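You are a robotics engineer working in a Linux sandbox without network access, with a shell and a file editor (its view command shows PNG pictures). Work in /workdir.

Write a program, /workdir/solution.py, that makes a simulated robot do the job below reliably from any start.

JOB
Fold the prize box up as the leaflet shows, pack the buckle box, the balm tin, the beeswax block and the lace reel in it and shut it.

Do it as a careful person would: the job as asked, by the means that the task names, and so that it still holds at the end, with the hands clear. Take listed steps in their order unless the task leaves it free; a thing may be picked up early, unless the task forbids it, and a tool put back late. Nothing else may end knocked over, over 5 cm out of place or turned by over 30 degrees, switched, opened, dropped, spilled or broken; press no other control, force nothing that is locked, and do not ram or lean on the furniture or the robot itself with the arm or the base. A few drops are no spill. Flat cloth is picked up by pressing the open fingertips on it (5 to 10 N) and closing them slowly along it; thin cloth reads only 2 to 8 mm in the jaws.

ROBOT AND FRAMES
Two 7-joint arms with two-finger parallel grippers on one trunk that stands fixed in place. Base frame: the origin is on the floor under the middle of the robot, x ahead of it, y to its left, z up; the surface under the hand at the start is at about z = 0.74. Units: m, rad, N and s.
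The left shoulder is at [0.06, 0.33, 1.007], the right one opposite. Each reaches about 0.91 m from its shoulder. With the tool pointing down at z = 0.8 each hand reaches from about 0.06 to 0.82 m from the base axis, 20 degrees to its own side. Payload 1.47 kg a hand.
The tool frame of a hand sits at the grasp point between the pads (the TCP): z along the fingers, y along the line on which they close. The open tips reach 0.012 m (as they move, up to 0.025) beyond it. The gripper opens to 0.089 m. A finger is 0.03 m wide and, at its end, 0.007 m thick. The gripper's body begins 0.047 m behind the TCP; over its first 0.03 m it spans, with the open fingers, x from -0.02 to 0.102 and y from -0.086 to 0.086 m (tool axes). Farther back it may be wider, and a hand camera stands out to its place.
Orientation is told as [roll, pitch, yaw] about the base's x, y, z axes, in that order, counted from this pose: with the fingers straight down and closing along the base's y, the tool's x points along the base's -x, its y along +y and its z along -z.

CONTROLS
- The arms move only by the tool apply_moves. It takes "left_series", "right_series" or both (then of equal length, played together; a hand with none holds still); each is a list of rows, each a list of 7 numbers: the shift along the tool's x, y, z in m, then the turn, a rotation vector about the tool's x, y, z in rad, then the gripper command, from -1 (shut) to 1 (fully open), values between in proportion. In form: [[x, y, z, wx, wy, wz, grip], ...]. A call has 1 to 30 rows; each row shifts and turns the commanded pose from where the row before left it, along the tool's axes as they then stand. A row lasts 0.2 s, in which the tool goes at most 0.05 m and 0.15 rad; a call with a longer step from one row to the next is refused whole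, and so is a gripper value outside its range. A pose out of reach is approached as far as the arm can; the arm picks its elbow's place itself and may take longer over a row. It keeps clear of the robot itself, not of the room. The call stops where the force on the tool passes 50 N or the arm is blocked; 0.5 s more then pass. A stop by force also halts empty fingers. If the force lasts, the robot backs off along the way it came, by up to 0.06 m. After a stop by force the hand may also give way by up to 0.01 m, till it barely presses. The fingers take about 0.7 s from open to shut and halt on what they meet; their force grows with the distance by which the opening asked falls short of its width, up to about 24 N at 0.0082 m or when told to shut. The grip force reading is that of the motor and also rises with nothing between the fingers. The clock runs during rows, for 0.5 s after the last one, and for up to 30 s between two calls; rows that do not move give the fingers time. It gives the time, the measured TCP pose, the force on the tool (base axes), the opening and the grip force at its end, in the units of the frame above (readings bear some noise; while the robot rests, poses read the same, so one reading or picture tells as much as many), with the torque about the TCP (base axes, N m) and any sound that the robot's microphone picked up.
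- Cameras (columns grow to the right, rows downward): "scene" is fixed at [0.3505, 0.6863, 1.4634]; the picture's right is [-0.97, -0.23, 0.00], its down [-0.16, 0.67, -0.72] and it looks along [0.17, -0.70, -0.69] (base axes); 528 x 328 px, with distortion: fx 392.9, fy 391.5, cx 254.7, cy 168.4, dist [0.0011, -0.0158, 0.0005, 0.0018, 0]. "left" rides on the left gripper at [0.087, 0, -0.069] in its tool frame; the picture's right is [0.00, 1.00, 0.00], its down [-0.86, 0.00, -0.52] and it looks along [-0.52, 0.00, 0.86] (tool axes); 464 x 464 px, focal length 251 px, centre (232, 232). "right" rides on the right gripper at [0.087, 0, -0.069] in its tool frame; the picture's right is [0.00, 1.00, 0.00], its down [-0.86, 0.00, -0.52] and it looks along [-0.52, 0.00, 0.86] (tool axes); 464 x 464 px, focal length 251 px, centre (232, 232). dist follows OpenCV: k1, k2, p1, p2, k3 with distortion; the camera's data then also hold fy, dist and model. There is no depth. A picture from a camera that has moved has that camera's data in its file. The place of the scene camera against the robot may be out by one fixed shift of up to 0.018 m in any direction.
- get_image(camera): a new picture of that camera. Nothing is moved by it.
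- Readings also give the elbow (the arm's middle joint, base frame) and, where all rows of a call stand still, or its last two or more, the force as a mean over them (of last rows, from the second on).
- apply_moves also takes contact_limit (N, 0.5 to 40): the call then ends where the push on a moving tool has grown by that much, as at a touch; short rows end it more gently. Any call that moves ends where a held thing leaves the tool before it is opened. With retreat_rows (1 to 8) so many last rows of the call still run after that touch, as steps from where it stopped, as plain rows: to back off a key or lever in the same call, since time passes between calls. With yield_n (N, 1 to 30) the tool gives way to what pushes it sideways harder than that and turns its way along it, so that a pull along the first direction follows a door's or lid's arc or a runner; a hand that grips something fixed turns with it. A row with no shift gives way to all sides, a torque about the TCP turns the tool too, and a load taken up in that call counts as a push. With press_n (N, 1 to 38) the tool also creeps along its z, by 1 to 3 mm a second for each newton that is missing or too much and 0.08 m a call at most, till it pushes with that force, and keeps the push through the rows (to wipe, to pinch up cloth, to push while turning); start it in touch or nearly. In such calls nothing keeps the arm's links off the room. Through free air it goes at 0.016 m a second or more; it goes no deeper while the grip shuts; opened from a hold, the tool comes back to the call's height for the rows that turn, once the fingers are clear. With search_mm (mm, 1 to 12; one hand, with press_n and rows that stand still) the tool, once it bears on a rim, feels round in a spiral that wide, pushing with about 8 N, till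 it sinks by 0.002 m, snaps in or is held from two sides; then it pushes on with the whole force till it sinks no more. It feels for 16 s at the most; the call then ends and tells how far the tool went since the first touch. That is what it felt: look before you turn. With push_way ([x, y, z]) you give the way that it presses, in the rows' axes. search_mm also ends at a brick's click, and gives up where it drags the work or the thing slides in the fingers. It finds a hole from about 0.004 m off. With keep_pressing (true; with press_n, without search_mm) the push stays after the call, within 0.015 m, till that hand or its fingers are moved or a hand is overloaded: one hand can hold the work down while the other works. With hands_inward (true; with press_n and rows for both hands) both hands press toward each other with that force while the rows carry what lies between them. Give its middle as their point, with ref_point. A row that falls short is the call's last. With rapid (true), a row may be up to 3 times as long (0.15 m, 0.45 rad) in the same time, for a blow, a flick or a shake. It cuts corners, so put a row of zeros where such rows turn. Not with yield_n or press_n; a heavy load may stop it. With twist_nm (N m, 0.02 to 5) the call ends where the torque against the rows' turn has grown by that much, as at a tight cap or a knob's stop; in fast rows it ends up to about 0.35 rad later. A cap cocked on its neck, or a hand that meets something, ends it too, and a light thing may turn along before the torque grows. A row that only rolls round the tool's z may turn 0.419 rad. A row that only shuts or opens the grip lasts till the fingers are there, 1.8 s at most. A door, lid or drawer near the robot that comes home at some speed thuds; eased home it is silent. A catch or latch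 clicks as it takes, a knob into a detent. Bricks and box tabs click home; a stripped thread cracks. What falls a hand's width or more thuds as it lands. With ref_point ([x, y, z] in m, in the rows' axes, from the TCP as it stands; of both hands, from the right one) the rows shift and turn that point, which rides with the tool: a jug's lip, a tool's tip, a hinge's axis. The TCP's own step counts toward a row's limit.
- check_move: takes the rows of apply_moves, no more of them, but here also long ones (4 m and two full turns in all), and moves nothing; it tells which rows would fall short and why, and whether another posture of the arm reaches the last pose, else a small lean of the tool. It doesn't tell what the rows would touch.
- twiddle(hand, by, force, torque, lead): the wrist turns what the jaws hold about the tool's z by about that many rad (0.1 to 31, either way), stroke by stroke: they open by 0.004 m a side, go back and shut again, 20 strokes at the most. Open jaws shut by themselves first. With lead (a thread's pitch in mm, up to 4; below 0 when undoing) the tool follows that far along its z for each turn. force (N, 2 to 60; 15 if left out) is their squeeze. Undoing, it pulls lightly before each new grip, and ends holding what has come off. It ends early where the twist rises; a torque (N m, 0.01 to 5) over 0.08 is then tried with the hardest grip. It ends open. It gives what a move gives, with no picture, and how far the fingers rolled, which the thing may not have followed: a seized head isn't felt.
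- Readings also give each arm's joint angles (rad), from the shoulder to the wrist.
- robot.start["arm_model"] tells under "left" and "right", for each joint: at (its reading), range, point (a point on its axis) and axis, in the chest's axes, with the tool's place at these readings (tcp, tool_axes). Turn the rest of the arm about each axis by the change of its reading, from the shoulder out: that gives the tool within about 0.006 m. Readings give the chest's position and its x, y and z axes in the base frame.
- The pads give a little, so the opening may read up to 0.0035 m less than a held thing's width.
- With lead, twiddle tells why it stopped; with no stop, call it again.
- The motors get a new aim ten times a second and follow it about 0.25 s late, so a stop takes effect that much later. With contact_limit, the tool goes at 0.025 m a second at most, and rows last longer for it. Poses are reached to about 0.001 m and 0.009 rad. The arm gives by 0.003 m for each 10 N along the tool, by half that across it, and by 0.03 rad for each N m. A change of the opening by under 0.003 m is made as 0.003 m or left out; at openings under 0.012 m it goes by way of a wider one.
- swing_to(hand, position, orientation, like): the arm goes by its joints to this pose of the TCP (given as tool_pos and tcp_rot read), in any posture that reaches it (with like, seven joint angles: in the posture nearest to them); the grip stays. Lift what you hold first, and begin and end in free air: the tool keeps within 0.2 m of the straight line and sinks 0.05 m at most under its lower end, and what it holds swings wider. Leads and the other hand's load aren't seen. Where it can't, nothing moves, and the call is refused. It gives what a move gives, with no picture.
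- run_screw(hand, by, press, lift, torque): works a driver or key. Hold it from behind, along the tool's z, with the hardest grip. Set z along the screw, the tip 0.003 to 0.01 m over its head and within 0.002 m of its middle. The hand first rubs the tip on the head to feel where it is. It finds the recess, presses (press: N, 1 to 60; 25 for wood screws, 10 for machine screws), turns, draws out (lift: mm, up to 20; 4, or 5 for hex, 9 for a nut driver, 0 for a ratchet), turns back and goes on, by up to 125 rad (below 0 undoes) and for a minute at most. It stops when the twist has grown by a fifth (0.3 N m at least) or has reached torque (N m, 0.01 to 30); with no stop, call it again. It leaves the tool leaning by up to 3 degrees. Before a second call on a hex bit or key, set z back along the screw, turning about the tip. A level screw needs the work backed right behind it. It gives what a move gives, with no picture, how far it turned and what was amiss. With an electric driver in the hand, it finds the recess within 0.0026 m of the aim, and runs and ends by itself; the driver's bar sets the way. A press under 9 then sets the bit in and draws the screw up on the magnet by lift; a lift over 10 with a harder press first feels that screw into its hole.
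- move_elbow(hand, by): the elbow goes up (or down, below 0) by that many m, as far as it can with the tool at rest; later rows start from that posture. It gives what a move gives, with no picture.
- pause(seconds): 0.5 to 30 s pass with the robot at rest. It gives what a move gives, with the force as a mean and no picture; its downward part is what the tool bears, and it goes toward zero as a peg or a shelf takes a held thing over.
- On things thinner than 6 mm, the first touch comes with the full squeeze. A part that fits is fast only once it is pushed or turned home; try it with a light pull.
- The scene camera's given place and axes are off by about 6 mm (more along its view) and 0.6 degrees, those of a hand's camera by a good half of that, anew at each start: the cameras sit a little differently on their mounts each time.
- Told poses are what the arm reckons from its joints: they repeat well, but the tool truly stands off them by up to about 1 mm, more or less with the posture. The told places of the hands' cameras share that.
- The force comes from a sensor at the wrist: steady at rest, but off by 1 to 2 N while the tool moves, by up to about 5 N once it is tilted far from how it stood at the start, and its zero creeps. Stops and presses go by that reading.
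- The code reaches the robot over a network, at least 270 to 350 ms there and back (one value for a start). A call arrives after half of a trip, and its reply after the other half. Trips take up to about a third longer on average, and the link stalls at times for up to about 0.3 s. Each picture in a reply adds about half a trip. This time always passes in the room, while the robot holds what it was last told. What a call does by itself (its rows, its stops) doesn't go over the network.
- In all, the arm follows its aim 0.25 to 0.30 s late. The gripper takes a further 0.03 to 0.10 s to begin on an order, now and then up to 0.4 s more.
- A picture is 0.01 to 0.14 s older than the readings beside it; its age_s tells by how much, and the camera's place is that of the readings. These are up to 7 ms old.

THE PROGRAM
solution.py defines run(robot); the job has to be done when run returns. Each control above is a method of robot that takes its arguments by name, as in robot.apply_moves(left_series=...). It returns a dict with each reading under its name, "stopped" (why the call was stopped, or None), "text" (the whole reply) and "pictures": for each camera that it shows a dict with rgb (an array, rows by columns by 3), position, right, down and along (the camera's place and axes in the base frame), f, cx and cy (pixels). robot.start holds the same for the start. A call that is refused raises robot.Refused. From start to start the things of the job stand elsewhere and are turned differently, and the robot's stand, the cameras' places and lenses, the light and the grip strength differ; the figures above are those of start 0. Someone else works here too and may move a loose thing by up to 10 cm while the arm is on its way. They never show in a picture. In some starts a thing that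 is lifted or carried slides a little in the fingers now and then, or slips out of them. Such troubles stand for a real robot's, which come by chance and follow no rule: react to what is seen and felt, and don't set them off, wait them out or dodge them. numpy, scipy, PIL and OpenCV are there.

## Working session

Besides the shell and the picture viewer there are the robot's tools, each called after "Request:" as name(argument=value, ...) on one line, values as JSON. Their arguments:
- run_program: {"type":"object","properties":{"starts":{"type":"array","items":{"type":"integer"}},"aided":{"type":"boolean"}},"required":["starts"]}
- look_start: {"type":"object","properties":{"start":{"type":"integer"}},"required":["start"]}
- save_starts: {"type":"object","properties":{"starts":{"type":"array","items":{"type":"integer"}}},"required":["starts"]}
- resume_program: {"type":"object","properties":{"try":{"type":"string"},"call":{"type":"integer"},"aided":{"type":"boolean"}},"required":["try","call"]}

Start 0 reads:
clock: 0.0
left_tool_pos: [0.367, 0.2817, 1.084]
left_tcp_rot: [-0.002, -0.002, 0.0]
left_ft_force: [0.0, 0.0, 0.0]
left_moment: [0.0, 0.0, 0.0]
left_width: 0.0887
left_grasp_force: 0.0
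left_joint angles: [0.929, -0.693, -0.522, 2.208, -0.323, 1.557, -2.627]
left_elbow: [-0.0101, 0.4679, 1.2608]
right_tool_pos: [0.3768, -0.1067, 1.0643]
right_tcp_rot: [0.0, 0.0, 0.0]
right_ft_force: [0.0, 0.0, 0.0]
right_moment: [0.0, 0.0, 0.0]
right_width: 0.0887
right_grasp_force: 0.1
right_joint angles: [0.84, -0.318, -0.19, 2.079, -0.059, 1.375, -2.471]
right_elbow: [0.0389, -0.3681, 1.301]
chest position: [-0.0002, -0.0001, 1.0069]
chest axes: [[1.0, 0.0, 0.0], [0.0, 1.0, 0.0], [0.0, 0.0, 1.0]]
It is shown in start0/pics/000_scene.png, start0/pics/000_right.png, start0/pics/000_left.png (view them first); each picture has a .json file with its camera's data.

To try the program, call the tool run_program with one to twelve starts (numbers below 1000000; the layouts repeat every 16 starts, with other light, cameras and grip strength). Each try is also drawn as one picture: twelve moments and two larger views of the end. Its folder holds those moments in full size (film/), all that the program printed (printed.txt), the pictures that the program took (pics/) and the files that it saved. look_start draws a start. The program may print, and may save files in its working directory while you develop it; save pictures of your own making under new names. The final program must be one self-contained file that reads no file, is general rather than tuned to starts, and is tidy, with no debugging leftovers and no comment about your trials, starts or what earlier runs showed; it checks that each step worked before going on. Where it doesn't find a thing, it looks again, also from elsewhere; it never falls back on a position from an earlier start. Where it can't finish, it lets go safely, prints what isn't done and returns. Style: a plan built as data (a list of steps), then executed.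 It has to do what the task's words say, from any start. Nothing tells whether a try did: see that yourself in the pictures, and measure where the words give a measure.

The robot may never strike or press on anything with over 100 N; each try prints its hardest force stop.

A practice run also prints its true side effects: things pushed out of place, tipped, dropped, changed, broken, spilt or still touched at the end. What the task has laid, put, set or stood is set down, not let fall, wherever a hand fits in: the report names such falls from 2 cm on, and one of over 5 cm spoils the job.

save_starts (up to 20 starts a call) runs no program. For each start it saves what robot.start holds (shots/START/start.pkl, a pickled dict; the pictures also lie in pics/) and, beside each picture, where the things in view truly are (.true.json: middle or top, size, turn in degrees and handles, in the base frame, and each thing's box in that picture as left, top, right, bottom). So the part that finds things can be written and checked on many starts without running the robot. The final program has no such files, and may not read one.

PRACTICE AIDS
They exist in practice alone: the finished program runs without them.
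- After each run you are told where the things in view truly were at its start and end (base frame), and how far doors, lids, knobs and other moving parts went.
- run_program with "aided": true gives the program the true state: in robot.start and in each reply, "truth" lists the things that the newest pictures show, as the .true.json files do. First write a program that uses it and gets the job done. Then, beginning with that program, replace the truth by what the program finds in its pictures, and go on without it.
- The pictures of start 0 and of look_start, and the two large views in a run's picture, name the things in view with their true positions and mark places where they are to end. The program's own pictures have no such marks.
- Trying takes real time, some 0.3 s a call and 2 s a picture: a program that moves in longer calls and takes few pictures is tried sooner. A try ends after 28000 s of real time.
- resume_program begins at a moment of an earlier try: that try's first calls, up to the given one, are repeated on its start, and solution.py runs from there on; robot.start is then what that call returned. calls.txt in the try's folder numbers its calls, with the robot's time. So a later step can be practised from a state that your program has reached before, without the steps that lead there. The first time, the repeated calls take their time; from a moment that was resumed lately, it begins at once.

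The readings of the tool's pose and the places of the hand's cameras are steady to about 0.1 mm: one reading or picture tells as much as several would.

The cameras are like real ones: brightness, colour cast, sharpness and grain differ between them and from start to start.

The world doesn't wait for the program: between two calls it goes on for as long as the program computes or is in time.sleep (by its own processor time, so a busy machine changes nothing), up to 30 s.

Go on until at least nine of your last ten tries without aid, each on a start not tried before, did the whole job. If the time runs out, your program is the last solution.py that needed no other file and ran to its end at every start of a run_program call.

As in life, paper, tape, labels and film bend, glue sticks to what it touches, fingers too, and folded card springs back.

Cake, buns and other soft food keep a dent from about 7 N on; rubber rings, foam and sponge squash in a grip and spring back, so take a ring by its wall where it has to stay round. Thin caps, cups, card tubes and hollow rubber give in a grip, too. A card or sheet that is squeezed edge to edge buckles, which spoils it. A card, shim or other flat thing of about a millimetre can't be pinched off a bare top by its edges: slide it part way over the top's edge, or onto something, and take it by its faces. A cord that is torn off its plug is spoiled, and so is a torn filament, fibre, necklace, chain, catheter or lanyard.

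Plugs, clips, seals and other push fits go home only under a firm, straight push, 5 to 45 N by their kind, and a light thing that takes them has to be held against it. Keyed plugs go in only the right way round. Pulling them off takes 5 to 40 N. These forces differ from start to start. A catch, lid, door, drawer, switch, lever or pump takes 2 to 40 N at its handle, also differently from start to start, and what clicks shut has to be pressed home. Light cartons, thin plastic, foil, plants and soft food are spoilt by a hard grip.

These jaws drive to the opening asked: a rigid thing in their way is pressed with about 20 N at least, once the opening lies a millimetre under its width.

```bash
cd /workdir; ls -laR . | head -50; for f in start0/pics/*.json; do echo $f; cat $f; echo; done; nproc; free -g; python3 -c "import cv2, scipy, numpy; print(cv2.__version__, scipy.__version__, numpy.__version__)"; pip list 2>/dev/null
```

```text
.:
total 16
drwxr-xr-x  4 agent agent 4096 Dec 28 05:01 .
drwxr-xr-x 22 root  root  4096 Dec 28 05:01 ..
drwxr-xr-x  2 agent agent 4096 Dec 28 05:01 pics
drwxr-xr-x  3 agent agent 4096 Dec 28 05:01 start0

./pics:
total 8
drwxr-xr-x 2 agent agent 4096 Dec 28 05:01 .
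drwxr-xr-x 4 agent agent 4096 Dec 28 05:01 ..

./start0:
total 12
drwxr-xr-x 3 agent agent 4096 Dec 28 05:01 .
drwxr-xr-x 4 agent agent 4096 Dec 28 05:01 ..
drwxr-xr-x 2 agent agent 4096 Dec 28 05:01 pics

./start0/pics:
total 888
drwxr-xr-x 2 agent agent   4096 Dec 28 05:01 .
drwxr-xr-x 3 agent agent   4096 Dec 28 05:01 ..
-rw-r--r-- 1 agent agent    193 Jan  1  1970 000_left.json
-rw-r--r-- 1 agent agent 279039 Jan  1  1970 000_left.png
-rw-r--r-- 1 agent agent    191 Jan  1  1970 000_right.json
-rw-r--r-- 1 agent agent 336837 Jan  1  1970 000_right.png
-rw-r--r-- 1 agent agent    276 Jan  1  1970 000_scene.json
-rw-r--r-- 1 agent agent 264963 Jan  1  1970 000_scene.png
start0/pics/000_left.json
{"position": [0.2808, 0.2816, 1.1529], "right": [0.0009, 1.0, -0.0015], "down": [0.8558, 0.0, 0.5173], "along": [0.5173, -0.0017, -0.8558], "f": 251.4, "cx": 232.0, "cy": 232.0, "age_s": 0.038}
start0/pics/000_right.json
{"position": [0.2906, -0.1082, 1.1342], "right": [0.0, 1.0, 0.001], "down": [0.8562, -0.0006, 0.5166], "along": [0.5166, 0.0009, -0.8562], "f": 251.4, "cx": 232.0, "cy": 232.0, "age_s": 0.04}
start0/pics/000_scene.json
{"position": [0.3505, 0.6863, 1.4634], "right": [-0.973, -0.2306, 0.0], "down": [-0.1591, 0.6713, -0.7239], "along": [0.1669, -0.7044, -0.6899], "f": 392.9, "cx": 254.7, "cy": 168.4, "fy": 391.5, "dist": [0.0011, -0.0158, 0.0005, 0.0018, 0], "model": "radial", "age_s": 0.101}
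2
               total        used        free      shared  buff/cache   available
Mem:               3           0           3           0           0           3
Swap:              0           0           0
4.12.0 1.16.1 2.3.5
```

View /workdir/start0/pics/000_scene.png

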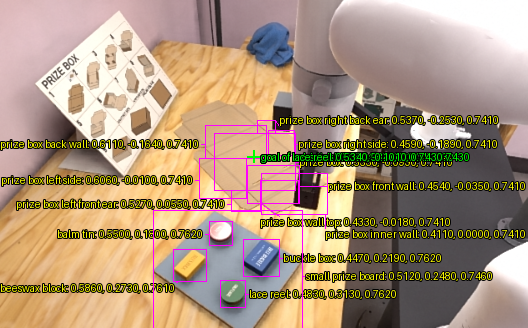

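View /workdir/start0/pics/000_right.png

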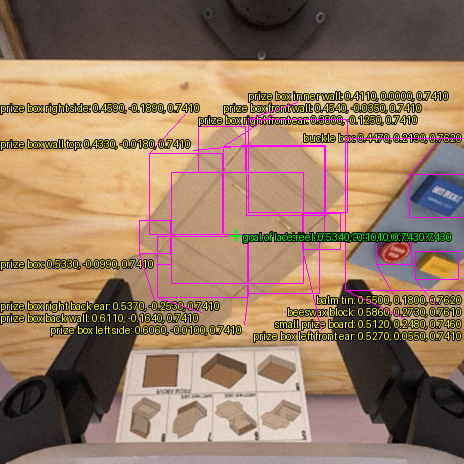

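View /workdir/start0/pics/000_left.png

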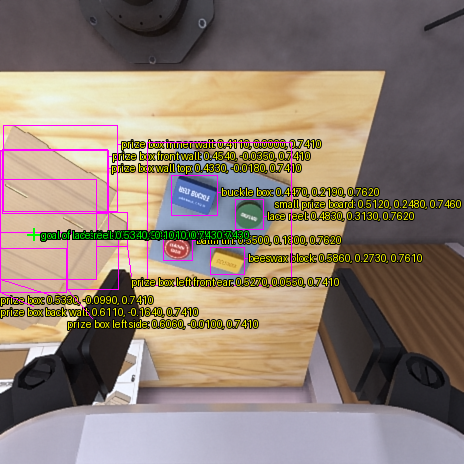

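Request:
save_starts(starts=[0,1,2,3,4,5,6,7,8,9,10,11,12,13,14,15])

```text
shots/0: start.pkl, pics/000_scene.true.json, pics/000_right.true.json, pics/000_left.true.json
shots/1: start.pkl, pics/000_scene.true.json, pics/000_right.true.json, pics/000_left.true.json
shots/2: start.pkl, pics/000_scene.true.json, pics/000_right.true.json, pics/000_left.true.json
shots/3: start.pkl, pics/000_scene.true.json, pics/000_right.true.json, pics/000_left.true.json
shots/4: start.pkl, pics/000_scene.true.json, pics/000_right.true.json, pics/000_left.true.json
shots/5: start.pkl, pics/000_scene.true.json, pics/000_right.true.json, pics/000_left.true.json
shots/6: start.pkl, pics/000_scene.true.json, pics/000_right.true.json, pics/000_left.true.json
shots/7: start.pkl, pics/000_scene.true.json, pics/000_right.true.json, pics/000_left.true.json
shots/8: start.pkl, pics/000_scene.true.json, pics/000_right.true.json, pics/000_left.true.json
shots/9: start.pkl, pics/000_scene.true.json, pics/000_right.true.json, pics/000_left.true.json
shots/10: start.pkl, pics/000_scene.true.json, pics/000_right.true.json, pics/000_left.true.json
shots/11: start.pkl, pics/000_scene.true.json, pics/000_right.true.json, pics/000_left.true.json
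shots/12: start.pkl, pics/000_scene.true.json, pics/000_right.true.json, pics/000_left.true.json
shots/13: start.pkl, pics/000_scene.true.json, pics/000_right.true.json, pics/000_left.true.json
shots/14: start.pkl, pics/000_scene.true.json, pics/000_right.true.json, pics/000_left.true.json
shots/15: start.pkl, pics/000_scene.true.json, pics/000_right.true.json, pics/000_left.true.json
```

```bash
cd /workdir; ls -R shots/0; for f in shots/0/pics/*.true.json; do echo $f; cat $f; echo; done; python3 -c "
import pickle
d=pickle.load(open('shots/0/start.pkl','rb'))
for k,v in d.items():
    if k!='pictures': print(k, ':', v)
for k,v in d['pictures'].items(): print(k, {a:(b if a!='rgb' else b.shape) for a,b in v.items()})
"
```

```text
shots/0:
pics
start.pkl

shots/0/pics:
000_left.json
000_left.png
000_left.true.json
000_right.json
000_right.png
000_right.true.json
000_scene.json
000_scene.png
000_scene.true.json
shots/0/pics/000_left.true.json
{"time_s": 0.0, "things": [{"name": "prize box", "centre": [0.533, -0.099, 0.741], "size": [0.183, 0.153, 0.003], "yaw": -129.0, "tilt": 0, "foot_top_z": [0.74, 0.743], "box": [0, 179, 96, 279]}, {"name": "buckle box", "centre": [0.447, 0.219, 0.762], "size": [0.066, 0.046, 0.02], "yaw": 69.0, "tilt": 0, "foot_top_z": [0.752, 0.772], "box": [171, 175, 217, 215]}, {"name": "prize box inside", "top": [0.534, -0.101, 0.743], "size": [0.156, 0.116], "yaw": -129.0}, {"name": "balm tin", "centre": [0.55, 0.18, 0.762], "size": [0.052, 0.052, 0.02], "yaw": 69.0, "tilt": 0, "foot_top_z": [0.752, 0.772], "box": [163, 232, 192, 260]}, {"name": "beeswax block", "centre": [0.586, 0.273, 0.761], "size": [0.06, 0.036, 0.019], "yaw": 69.0, "tilt": 0, "foot_top_z": [0.752, 0.771], "box": [210, 247, 244, 274]}, {"name": "lace reel", "centre": [0.483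, 0.313, 0.762], "size": [0.048, 0.048, 0.02], "yaw": 69.0, "tilt": 0, "foot_top_z": [0.752, 0.772], "box": [235, 199, 263, 229]}, {"name": "prize box right front ear", "centre": [0.38, -0.125, 0.741], "handles": [[0.365, -0.107, 0.741]], "moves": "turns", "axis": [0.63, 0.77, 0.0], "pivot": [0.402, -0.144, 0.741], "now": -0.0, "shut_open": [90.0, 0.0]}, {"name": "prize box wall top", "centre": [0.433, -0.018, 0.741], "moves": "turns", "axis": [0.63, 0.77, 0.0], "pivot": [0.435, -0.02, 0.741], "now": -0.0, "shut_open": [90.0, 0.0], "box": [2, 149, 107, 213]}, {"name": "prize box front wall", "centre": [0.454, -0.035, 0.741], "moves": "turns", "axis": [0.63, 0.77, 0.0], "pivot": [0.473, -0.051, 0.741], "now": -0.0, "shut_open": [90.0, 0.0], "box": [0, 150, 108, 232]}, {"name": "prize box inner wall", "centre": [0.411, 0.0, 0.741], "handles": [[0.399, 0.01, 0.741]], "moves": "turns", "axis": [0.63, 0.77, 0.0], "pivot": [0.43, -0.016, 0.741], "now": -0.0, "shut_open": [90.0, 0.0], "box": [3, 125, 117, 211]}, {"name": "prize box right side", "centre": [0.459, -0.189, 0.741], "moves": "turns", "axis": [-0.77, 0.63, 0.0], "pivot": [0.475, -0.17, 0.741], "now": 0.0, "shut_open": [90.0, 0.0]}, {"name": "small prize board", "centre": [0.512, 0.248, 0.746], "size": [0.2, 0.24, 0.012], "yaw": 69.0, "tilt": 0, "foot_top_z": [0.74, 0.752], "box": [147, 142, 291, 285]}, {"name": "prize box right back ear", "centre": [0.537, -0.253, 0.741], "handles": [[0.556, -0.263, 0.741]], "moves": "turns", "axis": [-0.63, -0.77, 0.0], "pivot": [0.516, -0.236, 0.741], "now": 0.0, "shut_open": [90.0, 0.0]}, {"name": "prize box left front ear", "centre": [0.527, 0.055, 0.741], "handles": [[0.503, 0.062, 0.741]], "moves": "turns", "axis": [0.63, 0.77, 0.0], "pivot": [0.55, 0.037, 0.741], "now": -0.0,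 "shut_open": [90.0, 0.0], "box": [96, 212, 127, 246]}, {"name": "prize box back wall", "centre": [0.611, -0.164, 0.741], "moves": "turns", "axis": [-0.63, -0.77, 0.0], "pivot": [0.592, -0.148, 0.741], "now": -0.0, "shut_open": [90.0, 0.0], "box": [0, 248, 66, 292]}, {"name": "prize box left side", "centre": [0.606, -0.01, 0.741], "moves": "turns", "axis": [0.77, -0.63, 0.0], "pivot": [0.591, -0.029, 0.741], "now": 0.0, "shut_open": [90.0, 0.0], "box": [67, 233, 118, 289]}]}
shots/0/pics/000_right.true.json
{"time_s": 0.0, "things": [{"name": "prize box", "centre": [0.533, -0.099, 0.741], "size": [0.183, 0.153, 0.003], "yaw": -129.0, "tilt": 0, "foot_top_z": [0.74, 0.743], "box": [171, 172, 303, 283]}, {"name": "buckle box", "centre": [0.447, 0.219, 0.762], "size": [0.066, 0.046, 0.02], "yaw": 69.0, "tilt": 0, "foot_top_z": [0.752, 0.772], "box": [409, 174, 464, 217]}, {"name": "prize box inside", "top": [0.534, -0.101, 0.743], "size": [0.156, 0.116], "yaw": -129.0}, {"name": "balm tin", "centre": [0.55, 0.18, 0.762], "size": [0.052, 0.052, 0.02], "yaw": 69.0, "tilt": 0, "foot_top_z": [0.752, 0.772], "box": [376, 235, 411, 264]}, {"name": "beeswax block", "centre": [0.586, 0.273, 0.761], "size": [0.06, 0.036, 0.019], "yaw": 69.0, "tilt": 0, "foot_top_z": [0.752, 0.771], "box": [415, 251, 458, 279]}, {"name": "lace reel", "centre": [0.483, 0.313, 0.762], "size": [0.048, 0.048, 0.02], "yaw": 69.0, "tilt": 0, "foot_top_z": [0.752, 0.772]}, {"name": "prize box right front ear", "centre": [0.38, -0.125, 0.741], "handles": [[0.365, -0.107, 0.741]], "moves": "turns", "axis": [0.63, 0.77, 0.0], "pivot": [0.402, -0.144, 0.741], "now": -0.0, "shut_open": [90.0, 0.0], "box": [198, 126, 245, 172]}, {"name": "prize box wall top", "centre": [0.433, -0.018, 0.741], "moves": "turns", "axis":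 [0.63, 0.77, 0.0], "pivot": [0.435, -0.02, 0.741], "now": -0.0, "shut_open": [90.0, 0.0], "box": [246, 145, 325, 215]}, {"name": "prize box front wall", "centre": [0.454, -0.035, 0.741], "moves": "turns", "axis": [0.63, 0.77, 0.0], "pivot": [0.473, -0.051, 0.741], "now": -0.0, "shut_open": [90.0, 0.0], "box": [223, 146, 324, 234]}, {"name": "prize box inner wall", "centre": [0.411, 0.0, 0.741], "handles": [[0.399, 0.01, 0.741]], "moves": "turns", "axis": [0.63, 0.77, 0.0], "pivot": [0.43, -0.016, 0.741], "now": -0.0, "shut_open": [90.0, 0.0], "box": [248, 119, 347, 212]}, {"name": "prize box right side", "centre": [0.459, -0.189, 0.741], "moves": "turns", "axis": [-0.77, 0.63, 0.0], "pivot": [0.475, -0.17, 0.741], "now": 0.0, "shut_open": [90.0, 0.0], "box": [149, 153, 222, 234]}, {"name": "small prize board", "centre": [0.512, 0.248, 0.746], "size": [0.2, 0.24, 0.012], "yaw": 69.0, "tilt": 0, "foot_top_z": [0.74, 0.752], "box": [345, 138, 464, 290]}, {"name": "prize box right back ear", "centre": [0.537, -0.253, 0.741], "handles": [[0.556, -0.263, 0.741]], "moves": "turns", "axis": [-0.63, -0.77, 0.0], "pivot": [0.516, -0.236, 0.741], "now": 0.0, "shut_open": [90.0, 0.0], "box": [139, 220, 170, 253]}, {"name": "prize box left front ear", "centre": [0.527, 0.055, 0.741], "handles": [[0.503, 0.062, 0.741]], "moves": "turns", "axis": [0.63, 0.77, 0.0], "pivot": [0.55, 0.037, 0.741], "now": -0.0, "shut_open": [90.0, 0.0], "box": [302, 213, 340, 249]}, {"name": "prize box back wall", "centre": [0.611, -0.164, 0.741], "moves": "turns", "axis": [-0.63, -0.77, 0.0], "pivot": [0.592, -0.148, 0.741], "now": -0.0, "shut_open": [90.0, 0.0], "box": [157, 236, 247, 297]}, {"name": "prize box left side", "centre": [0.606, -0.01, 0.741], "moves": "turns", "axis": [0.77, -0.63, 0.0], "pivot":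 [0.591, -0.029, 0.741], "now": 0.0, "shut_open": [90.0, 0.0], "box": [248, 236, 319, 293]}]}
shots/0/pics/000_scene.true.json
{"time_s": 0.0, "things": [{"name": "prize box", "centre": [0.533, -0.099, 0.741], "size": [0.183, 0.153, 0.003], "yaw": -129.0, "tilt": 0, "foot_top_z": [0.74, 0.743], "box": [214, 133, 295, 190]}, {"name": "buckle box", "centre": [0.447, 0.219, 0.762], "size": [0.066, 0.046, 0.02], "yaw": 69.0, "tilt": 0, "foot_top_z": [0.752, 0.772], "box": [243, 239, 279, 276]}, {"name": "prize box inside", "top": [0.534, -0.101, 0.743], "size": [0.156, 0.116], "yaw": -129.0}, {"name": "balm tin", "centre": [0.55, 0.18, 0.762], "size": [0.052, 0.052, 0.02], "yaw": 69.0, "tilt": 0, "foot_top_z": [0.752, 0.772], "box": [209, 221, 232, 245]}, {"name": "beeswax block", "centre": [0.586, 0.273, 0.761], "size": [0.06, 0.036, 0.019], "yaw": 69.0, "tilt": 0, "foot_top_z": [0.752, 0.771], "box": [173, 249, 206, 281]}, {"name": "lace reel", "centre": [0.483, 0.313, 0.762], "size": [0.048, 0.048, 0.02], "yaw": 69.0, "tilt": 0, "foot_top_z": [0.752, 0.772], "box": [220, 280, 245, 307]}, {"name": "prize box right front ear", "centre": [0.38, -0.125, 0.741], "handles": [[0.365, -0.107, 0.741]], "moves": "turns", "axis": [0.63, 0.77, 0.0], "pivot": [0.402, -0.144, 0.741], "now": -0.0, "shut_open": [90.0, 0.0]}, {"name": "prize box wall top", "centre": [0.433, -0.018, 0.741], "moves": "turns", "axis": [0.63, 0.77, 0.0], "pivot": [0.435, -0.02, 0.741], "now": -0.0, "shut_open": [90.0, 0.0], "box": [260, 180, 298, 203]}, {"name": "prize box front wall", "centre": [0.454, -0.035, 0.741], "moves": "turns", "axis": [0.63, 0.77, 0.0], "pivot": [0.473, -0.051, 0.741], "now": -0.0, "shut_open": [90.0, 0.0], "box": [247, 165, 299, 203]}, {"name": "prize box inner wall", "centre": [0.411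, 0.0, 0.741], "handles": [[0.399, 0.01, 0.741]], "moves": "turns", "axis": [0.63, 0.77, 0.0], "pivot": [0.43, -0.016, 0.741], "now": -0.0, "shut_open": [90.0, 0.0], "box": [261, 173, 327, 214]}, {"name": "prize box right side", "centre": [0.459, -0.189, 0.741], "moves": "turns", "axis": [-0.77, 0.63, 0.0], "pivot": [0.475, -0.17, 0.741], "now": 0.0, "shut_open": [90.0, 0.0], "box": [268, 130, 294, 155]}, {"name": "small prize board", "centre": [0.512, 0.248, 0.746], "size": [0.2, 0.24, 0.012], "yaw": 69.0, "tilt": 0, "foot_top_z": [0.74, 0.752], "box": [153, 210, 302, 339]}, {"name": "prize box right back ear", "centre": [0.537, -0.253, 0.741], "handles": [[0.556, -0.263, 0.741]], "moves": "turns", "axis": [-0.63, -0.77, 0.0], "pivot": [0.516, -0.236, 0.741], "now": 0.0, "shut_open": [90.0, 0.0], "box": [257, 120, 275, 133]}, {"name": "prize box left front ear", "centre": [0.527, 0.055, 0.741], "handles": [[0.503, 0.062, 0.741]], "moves": "turns", "axis": [0.63, 0.77, 0.0], "pivot": [0.55, 0.037, 0.741], "now": -0.0, "shut_open": [90.0, 0.0], "box": [231, 190, 260, 211]}, {"name": "prize box back wall", "centre": [0.611, -0.164, 0.741], "moves": "turns", "axis": [-0.63, -0.77, 0.0], "pivot": [0.592, -0.148, 0.741], "now": -0.0, "shut_open": [90.0, 0.0], "box": [205, 125, 266, 158]}, {"name": "prize box left side", "centre": [0.606, -0.01, 0.741], "moves": "turns", "axis": [0.77, -0.63, 0.0], "pivot": [0.591, -0.029, 0.741], "now": 0.0, "shut_open": [90.0, 0.0], "box": [199, 158, 246, 198]}]}
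stopped : None
text : clock: 0.0
left_tool_pos: [0.367, 0.2817, 1.084]
left_tcp_rot: [-0.002, -0.002, 0.0]
left_ft_force: [0.0, 0.0, 0.0]
left_moment: [0.0, 0.0, 0.0]
left_width: 0.0887
left_grasp_force: 0.0
left_joint angles: [0.929, -0.693, -0.522, 2.208, -0.323, 1.557, -2.627]
left_elbow: [-0.0101, 0.4679, 1.2608]
right_tool_pos: [0.3768, -0.1067, 1.0643]
right_tcp_rot: [0.0, 0.0, 0.0]
right_ft_force: [0.0, 0.0, 0.0]
right_moment: [0.0, 0.0, 0.0]
right_width: 0.0887
right_grasp_force: 0.1
right_joint angles: [0.84, -0.318, -0.19, 2.079, -0.059, 1.375, -2.471]
right_elbow: [0.0389, -0.3681, 1.301]
chest position: [-0.0002, -0.0001, 1.0069]
chest axes: [[1.0, 0.0, 0.0], [0.0, 1.0, 0.0], [0.0, 0.0, 1.0]]
clock : 0.0
left_tool_pos : [0.367, 0.2817, 1.084]
left_tcp_rot : [-0.002, -0.002, 0.0]
left_ft_force : [0.0, 0.0, 0.0]
left_moment : [0.0, 0.0, 0.0]
left_width : 0.0887
left_grasp_force : 0.0
left_joint angles : [0.929, -0.693, -0.522, 2.208, -0.323, 1.557, -2.627]
left_elbow : [-0.0101, 0.4679, 1.2608]
right_tool_pos : [0.3768, -0.1067, 1.0643]
right_tcp_rot : [0.0, 0.0, 0.0]
right_ft_force : [0.0, 0.0, 0.0]
right_moment : [0.0, 0.0, 0.0]
right_width : 0.0887
right_grasp_force : 0.1
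right_joint angles : [0.84, -0.318, -0.19, 2.079, -0.059, 1.375, -2.471]
right_elbow : [0.0389, -0.3681, 1.301]
chest position : [-0.0002, -0.0001, 1.0069]
chest axes : [[1.0, 0.0, 0.0], [0.0, 1.0, 0.0], [0.0, 0.0, 1.0]]
arm_model : {'left': {'at': [0.92852, -0.69342, -0.52255, 2.20784, -0.32358, 1.55648, -2.62672], 'range': [[-3.05433, 3.05433], [-2.02458, 2.05949], [-3.05433, 3.05433], [-0.05236, 3.15905], [-3.05433, 3.05433], [-1.65806, 3.10669], [-3.05433, 3.05433]], 'point': [[0.06, 0.33, 0.0], [0.06, 0.33, 0.0], [-0.0522, 0.48, 0.2253], [-0.0102, 0.4676, 0.2544], [0.3007, 0.3198, 0.3237], [0.3007, 0.3198, 0.3237], [0.3669, 0.2821, 0.2268]], 'axis': [[0.0, 0.0, -1.0], [0.8007, 0.599, 0.0], [0.3828, -0.5118, -0.7691], [0.464, 0.8264, -0.319], [-0.8699, 0.4931, 0.0123], [0.4931, 0.87, -0.001], [-0.0013, 0.0019, 1.0]], 'slides': [False, False, False, False, False, False, False], 'tcp': [0.3671, 0.2819, 0.077], 'tool_axes': [[-1.0, 0.0007, -0.0013], [0.0007, 1.0, -0.0019], [0.0013, -0.0019, -1.0]]}, 'right': {'at': [0.83933, -0.3173, -0.19042, 2.07781, -0.06021, 1.37549, -2.47208], 'range': [[-3.05433, 3.05433], [-2.02458, 2.05949], [-3.05433, 3.05433], [-0.05236, 3.15905], [-3.05433, 3.05433], [-1.65806, 3.10669], [-3.05433, 3.05433]], 'point': [[0.06, -0.33, 0.0], [0.06, -0.33, 0.0], [-0.0011, -0.398, 0.2784], [0.0391, -0.3682, 0.2945], [0.3171, -0.154, 0.304], [0.3171, -0.154, 0.304], [0.3767, -0.1068, 0.2071]], 'axis': [[0.0, 0.0, 1.0], [-0.7442, 0.668, 0.0], [-0.2084, -0.2321, 0.9501], [-0.6106, 0.7898, 0.0591], [0.7691, 0.6091, -0.1936], [-0.6208, 0.784, 0.0], [0.0003, 0.0002, -1.0]], 'slides': [False, False, False, False, False, False, False], 'tcp': [0.3768, -0.1067, 0.0573], 'tool_axes': [[-1.0, -0.0002, -0.0003], [-0.0002, 1.0, 0.0002], [0.0003, 0.0002, -1.0]]}}
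scene {'position': array([0.3505, 0.6863, 1.4634]), 'right': array([-0.973 , -0.2306,  0.    ]), 'down': array([-0.1591,  0.6713, -0.7239]), 'along': array([ 0.1669, -0.7044, -0.6899]), 'f': 392.9, 'cx': 254.7, 'cy': 168.4, 'fy': 391.5, 'dist': array([ 0.0011, -0.0158,  0.0005,  0.0018,  0.    ]), 'model': 'radial', 'age_s': 0.101, 'rgb': (328, 528, 3)}
right {'position': array([ 0.2906, -0.1082,  1.1342]), 'right': array([0.   , 1.   , 0.001]), 'down': array([ 8.562e-01, -6.000e-04,  5.166e-01]), 'along': array([ 0.5166,  0.0009, -0.8562]), 'f': 251.4, 'cx': 232.0, 'cy': 232.0, 'age_s': 0.04, 'rgb': (464, 464, 3)}
left {'position': array([0.2808, 0.2816, 1.1529]), 'right': array([ 9.0e-04,  1.0e+00, -1.5e-03]), 'down': array([0.8558, 0.    , 0.5173]), 'along': array([ 0.5173, -0.0017, -0.8558]), 'f': 251.4, 'cx': 232.0, 'cy': 232.0, 'age_s': 0.038, 'rgb': (464, 464, 3)}
```

```bash
cd /workdir; mkdir -p v; python3 -c "
from PIL import Image
for c in ['scene','right','left']:
    im=Image.open(f'shots/0/pics/000_{c}.png'); im.resize((im.width*2,im.height*2),Image.LANCZOS).save(f'v/{c}.png')
W=Image.new('RGB',(528*3,328*3))
for i in range(9):
    W.paste(Image.open(f'shots/{i+1}/pics/000_scene.png'),((i%3)*528,(i//3)*328))
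W.save('v/all.png')
"
```

```text
(no output)
```

View /workdir/v/scene.png

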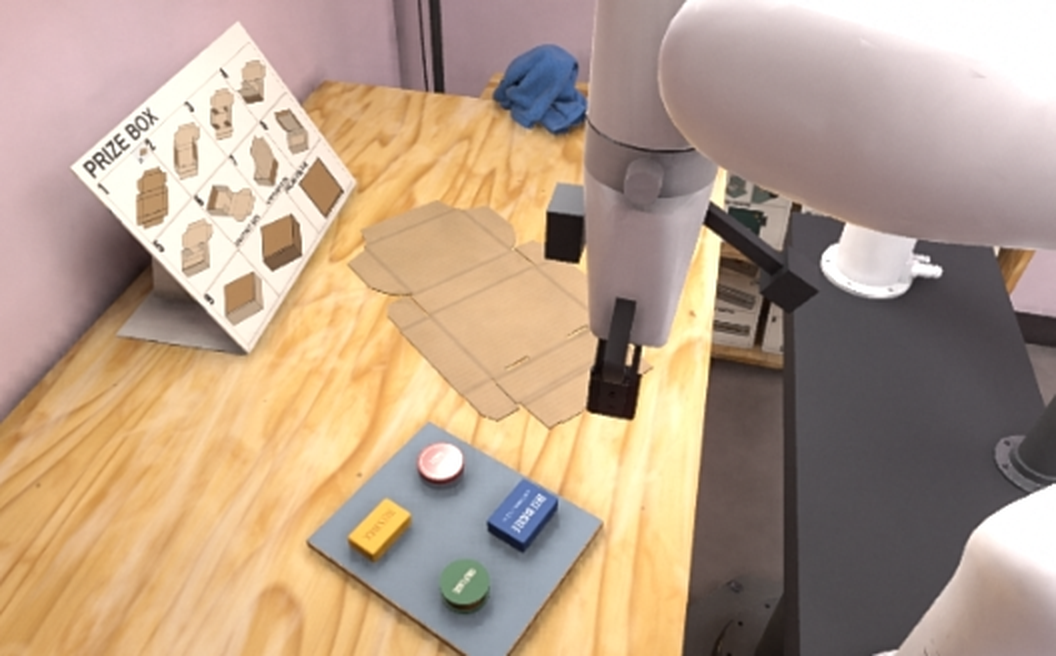

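View /workdir/v/right.png

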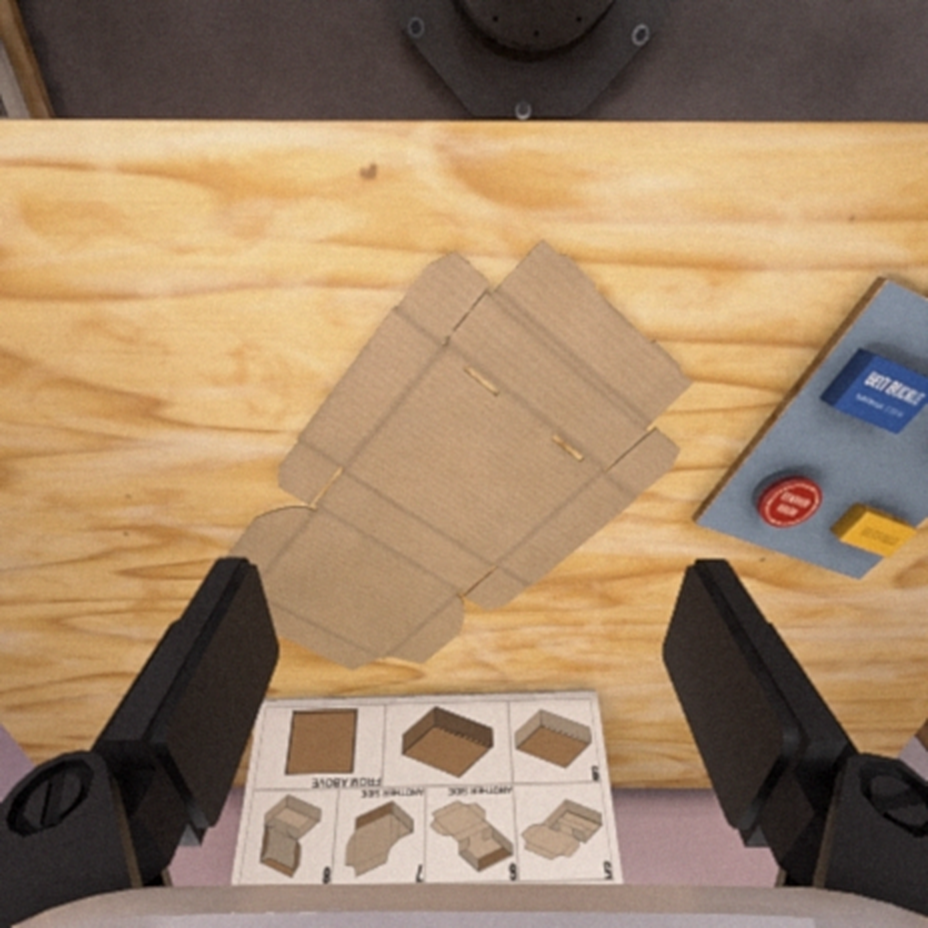

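View /workdir/v/all.png

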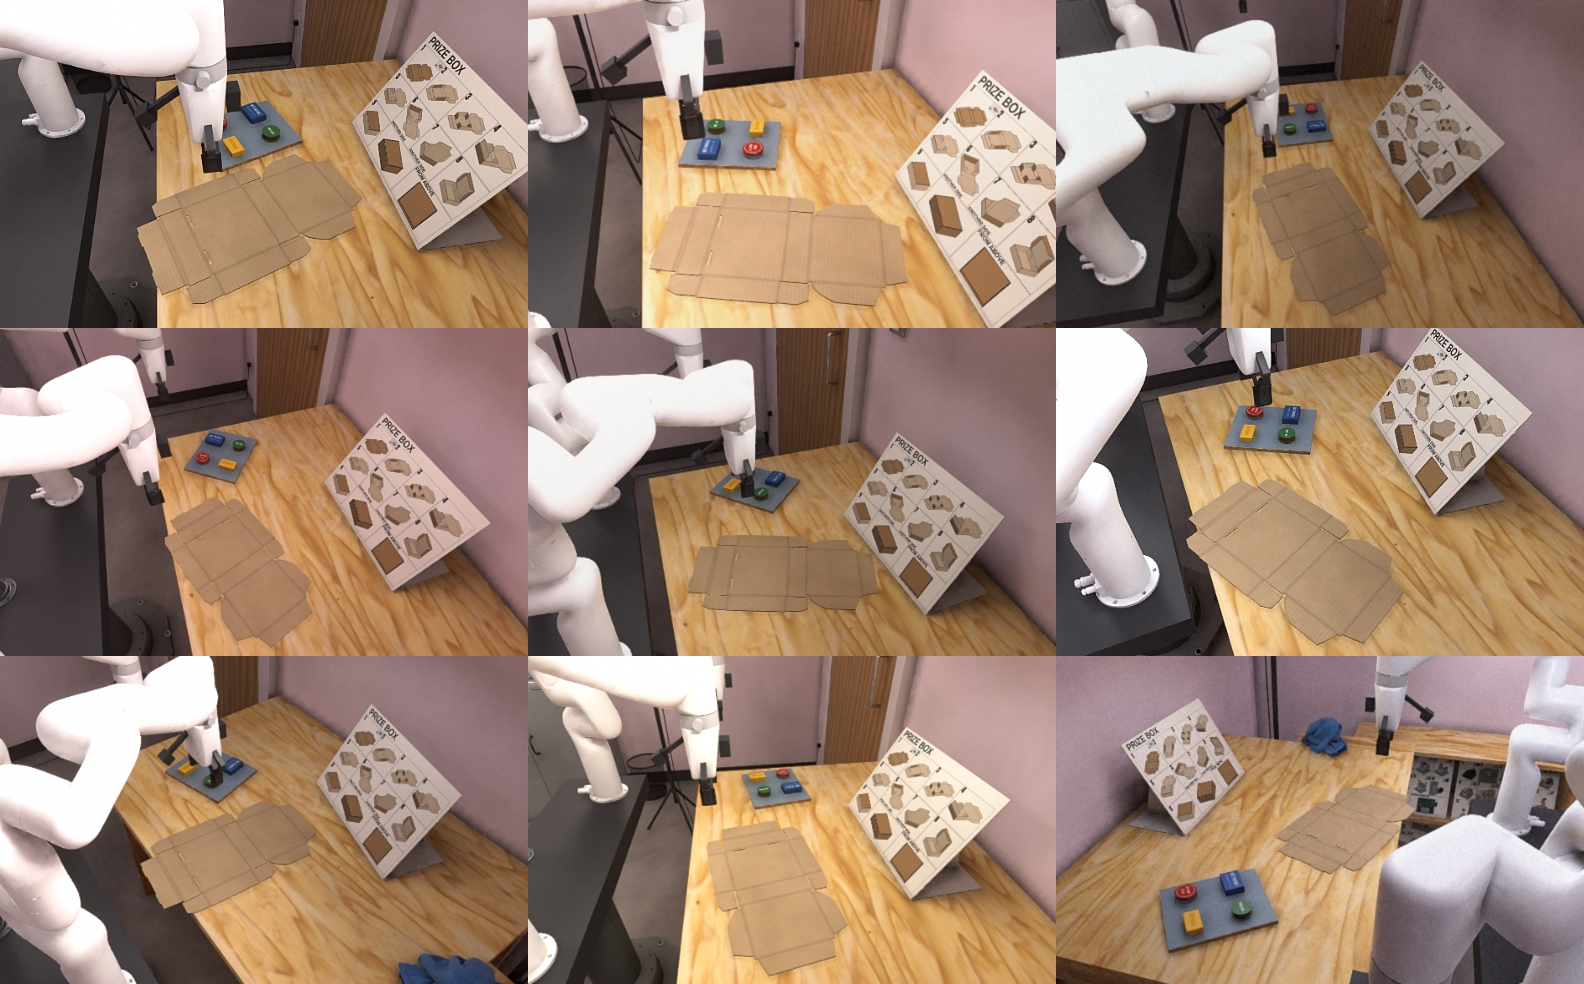

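```bash
cd /workdir; cat > tab.py <<'E'
import json,glob,pickle,numpy as np
for s in range(16):
    T={}
    for f in glob.glob(f'shots/{s}/pics/*.true.json'):
        for t in json.load(open(f))['things']: T[t['name']]=t
    d=pickle.load(open(f'shots/{s}/start.pkl','rb'))
    b=T['prize box']; print(s,'box',b['centre'],b['size'],b['yaw'],'board',T['small prize board']['centre'],T['small prize board']['yaw'], 'L',d['left_tool_pos'],'R',d['right_tool_pos'], 'cam',d['pictures']['scene']['position'], d['chest position'])
    print('    ',[(k,T[k]['centre'],T[k]['size'],T[k]['yaw']) for k in ['buckle box','balm tin','beeswax block','lace reel'] if k in T])
    if s in(0,1,2,9): print(sorted(T))
E
python3 tab.py
```

```text
0 box [0.533, -0.099, 0.741] [0.183, 0.153, 0.003] -129.0 board [0.512, 0.248, 0.746] 69.0 L [0.367, 0.2817, 1.084] R [0.3768, -0.1067, 1.0643] cam [0.3505 0.6863 1.4634] [-0.0002, -0.0001, 1.0069]
     [('buckle box', [0.447, 0.219, 0.762], [0.066, 0.046, 0.02], 69.0), ('balm tin', [0.55, 0.18, 0.762], [0.052, 0.052, 0.02], 69.0), ('beeswax block', [0.586, 0.273, 0.761], [0.06, 0.036, 0.019], 69.0), ('lace reel', [0.483, 0.313, 0.762], [0.048, 0.048, 0.02], 69.0)]
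['balm tin', 'beeswax block', 'buckle box', 'lace reel', 'prize box', 'prize box back wall', 'prize box front wall', 'prize box inner wall', 'prize box inside', 'prize box left front ear', 'prize box left side', 'prize box right back ear', 'prize box right front ear', 'prize box right side', 'prize box wall top', 'small prize board']Traceback (most recent call last):
  File "/workdir/tab.py", line 7, in <module>
    b=T['prize box']; print(s,'box',b['centre'],b['size'],b['yaw'],'board',T['small prize board']['centre'],T['small prize board']['yaw'], 'L',d['left_tool_pos'],'R',d['right_tool_pos'], 'cam',d['pictures']['scene']['position'], d['chest position'])
                                                                           ~^^^^^^^^^^^^^^^^^^^^^
KeyError: 'small prize board'
```

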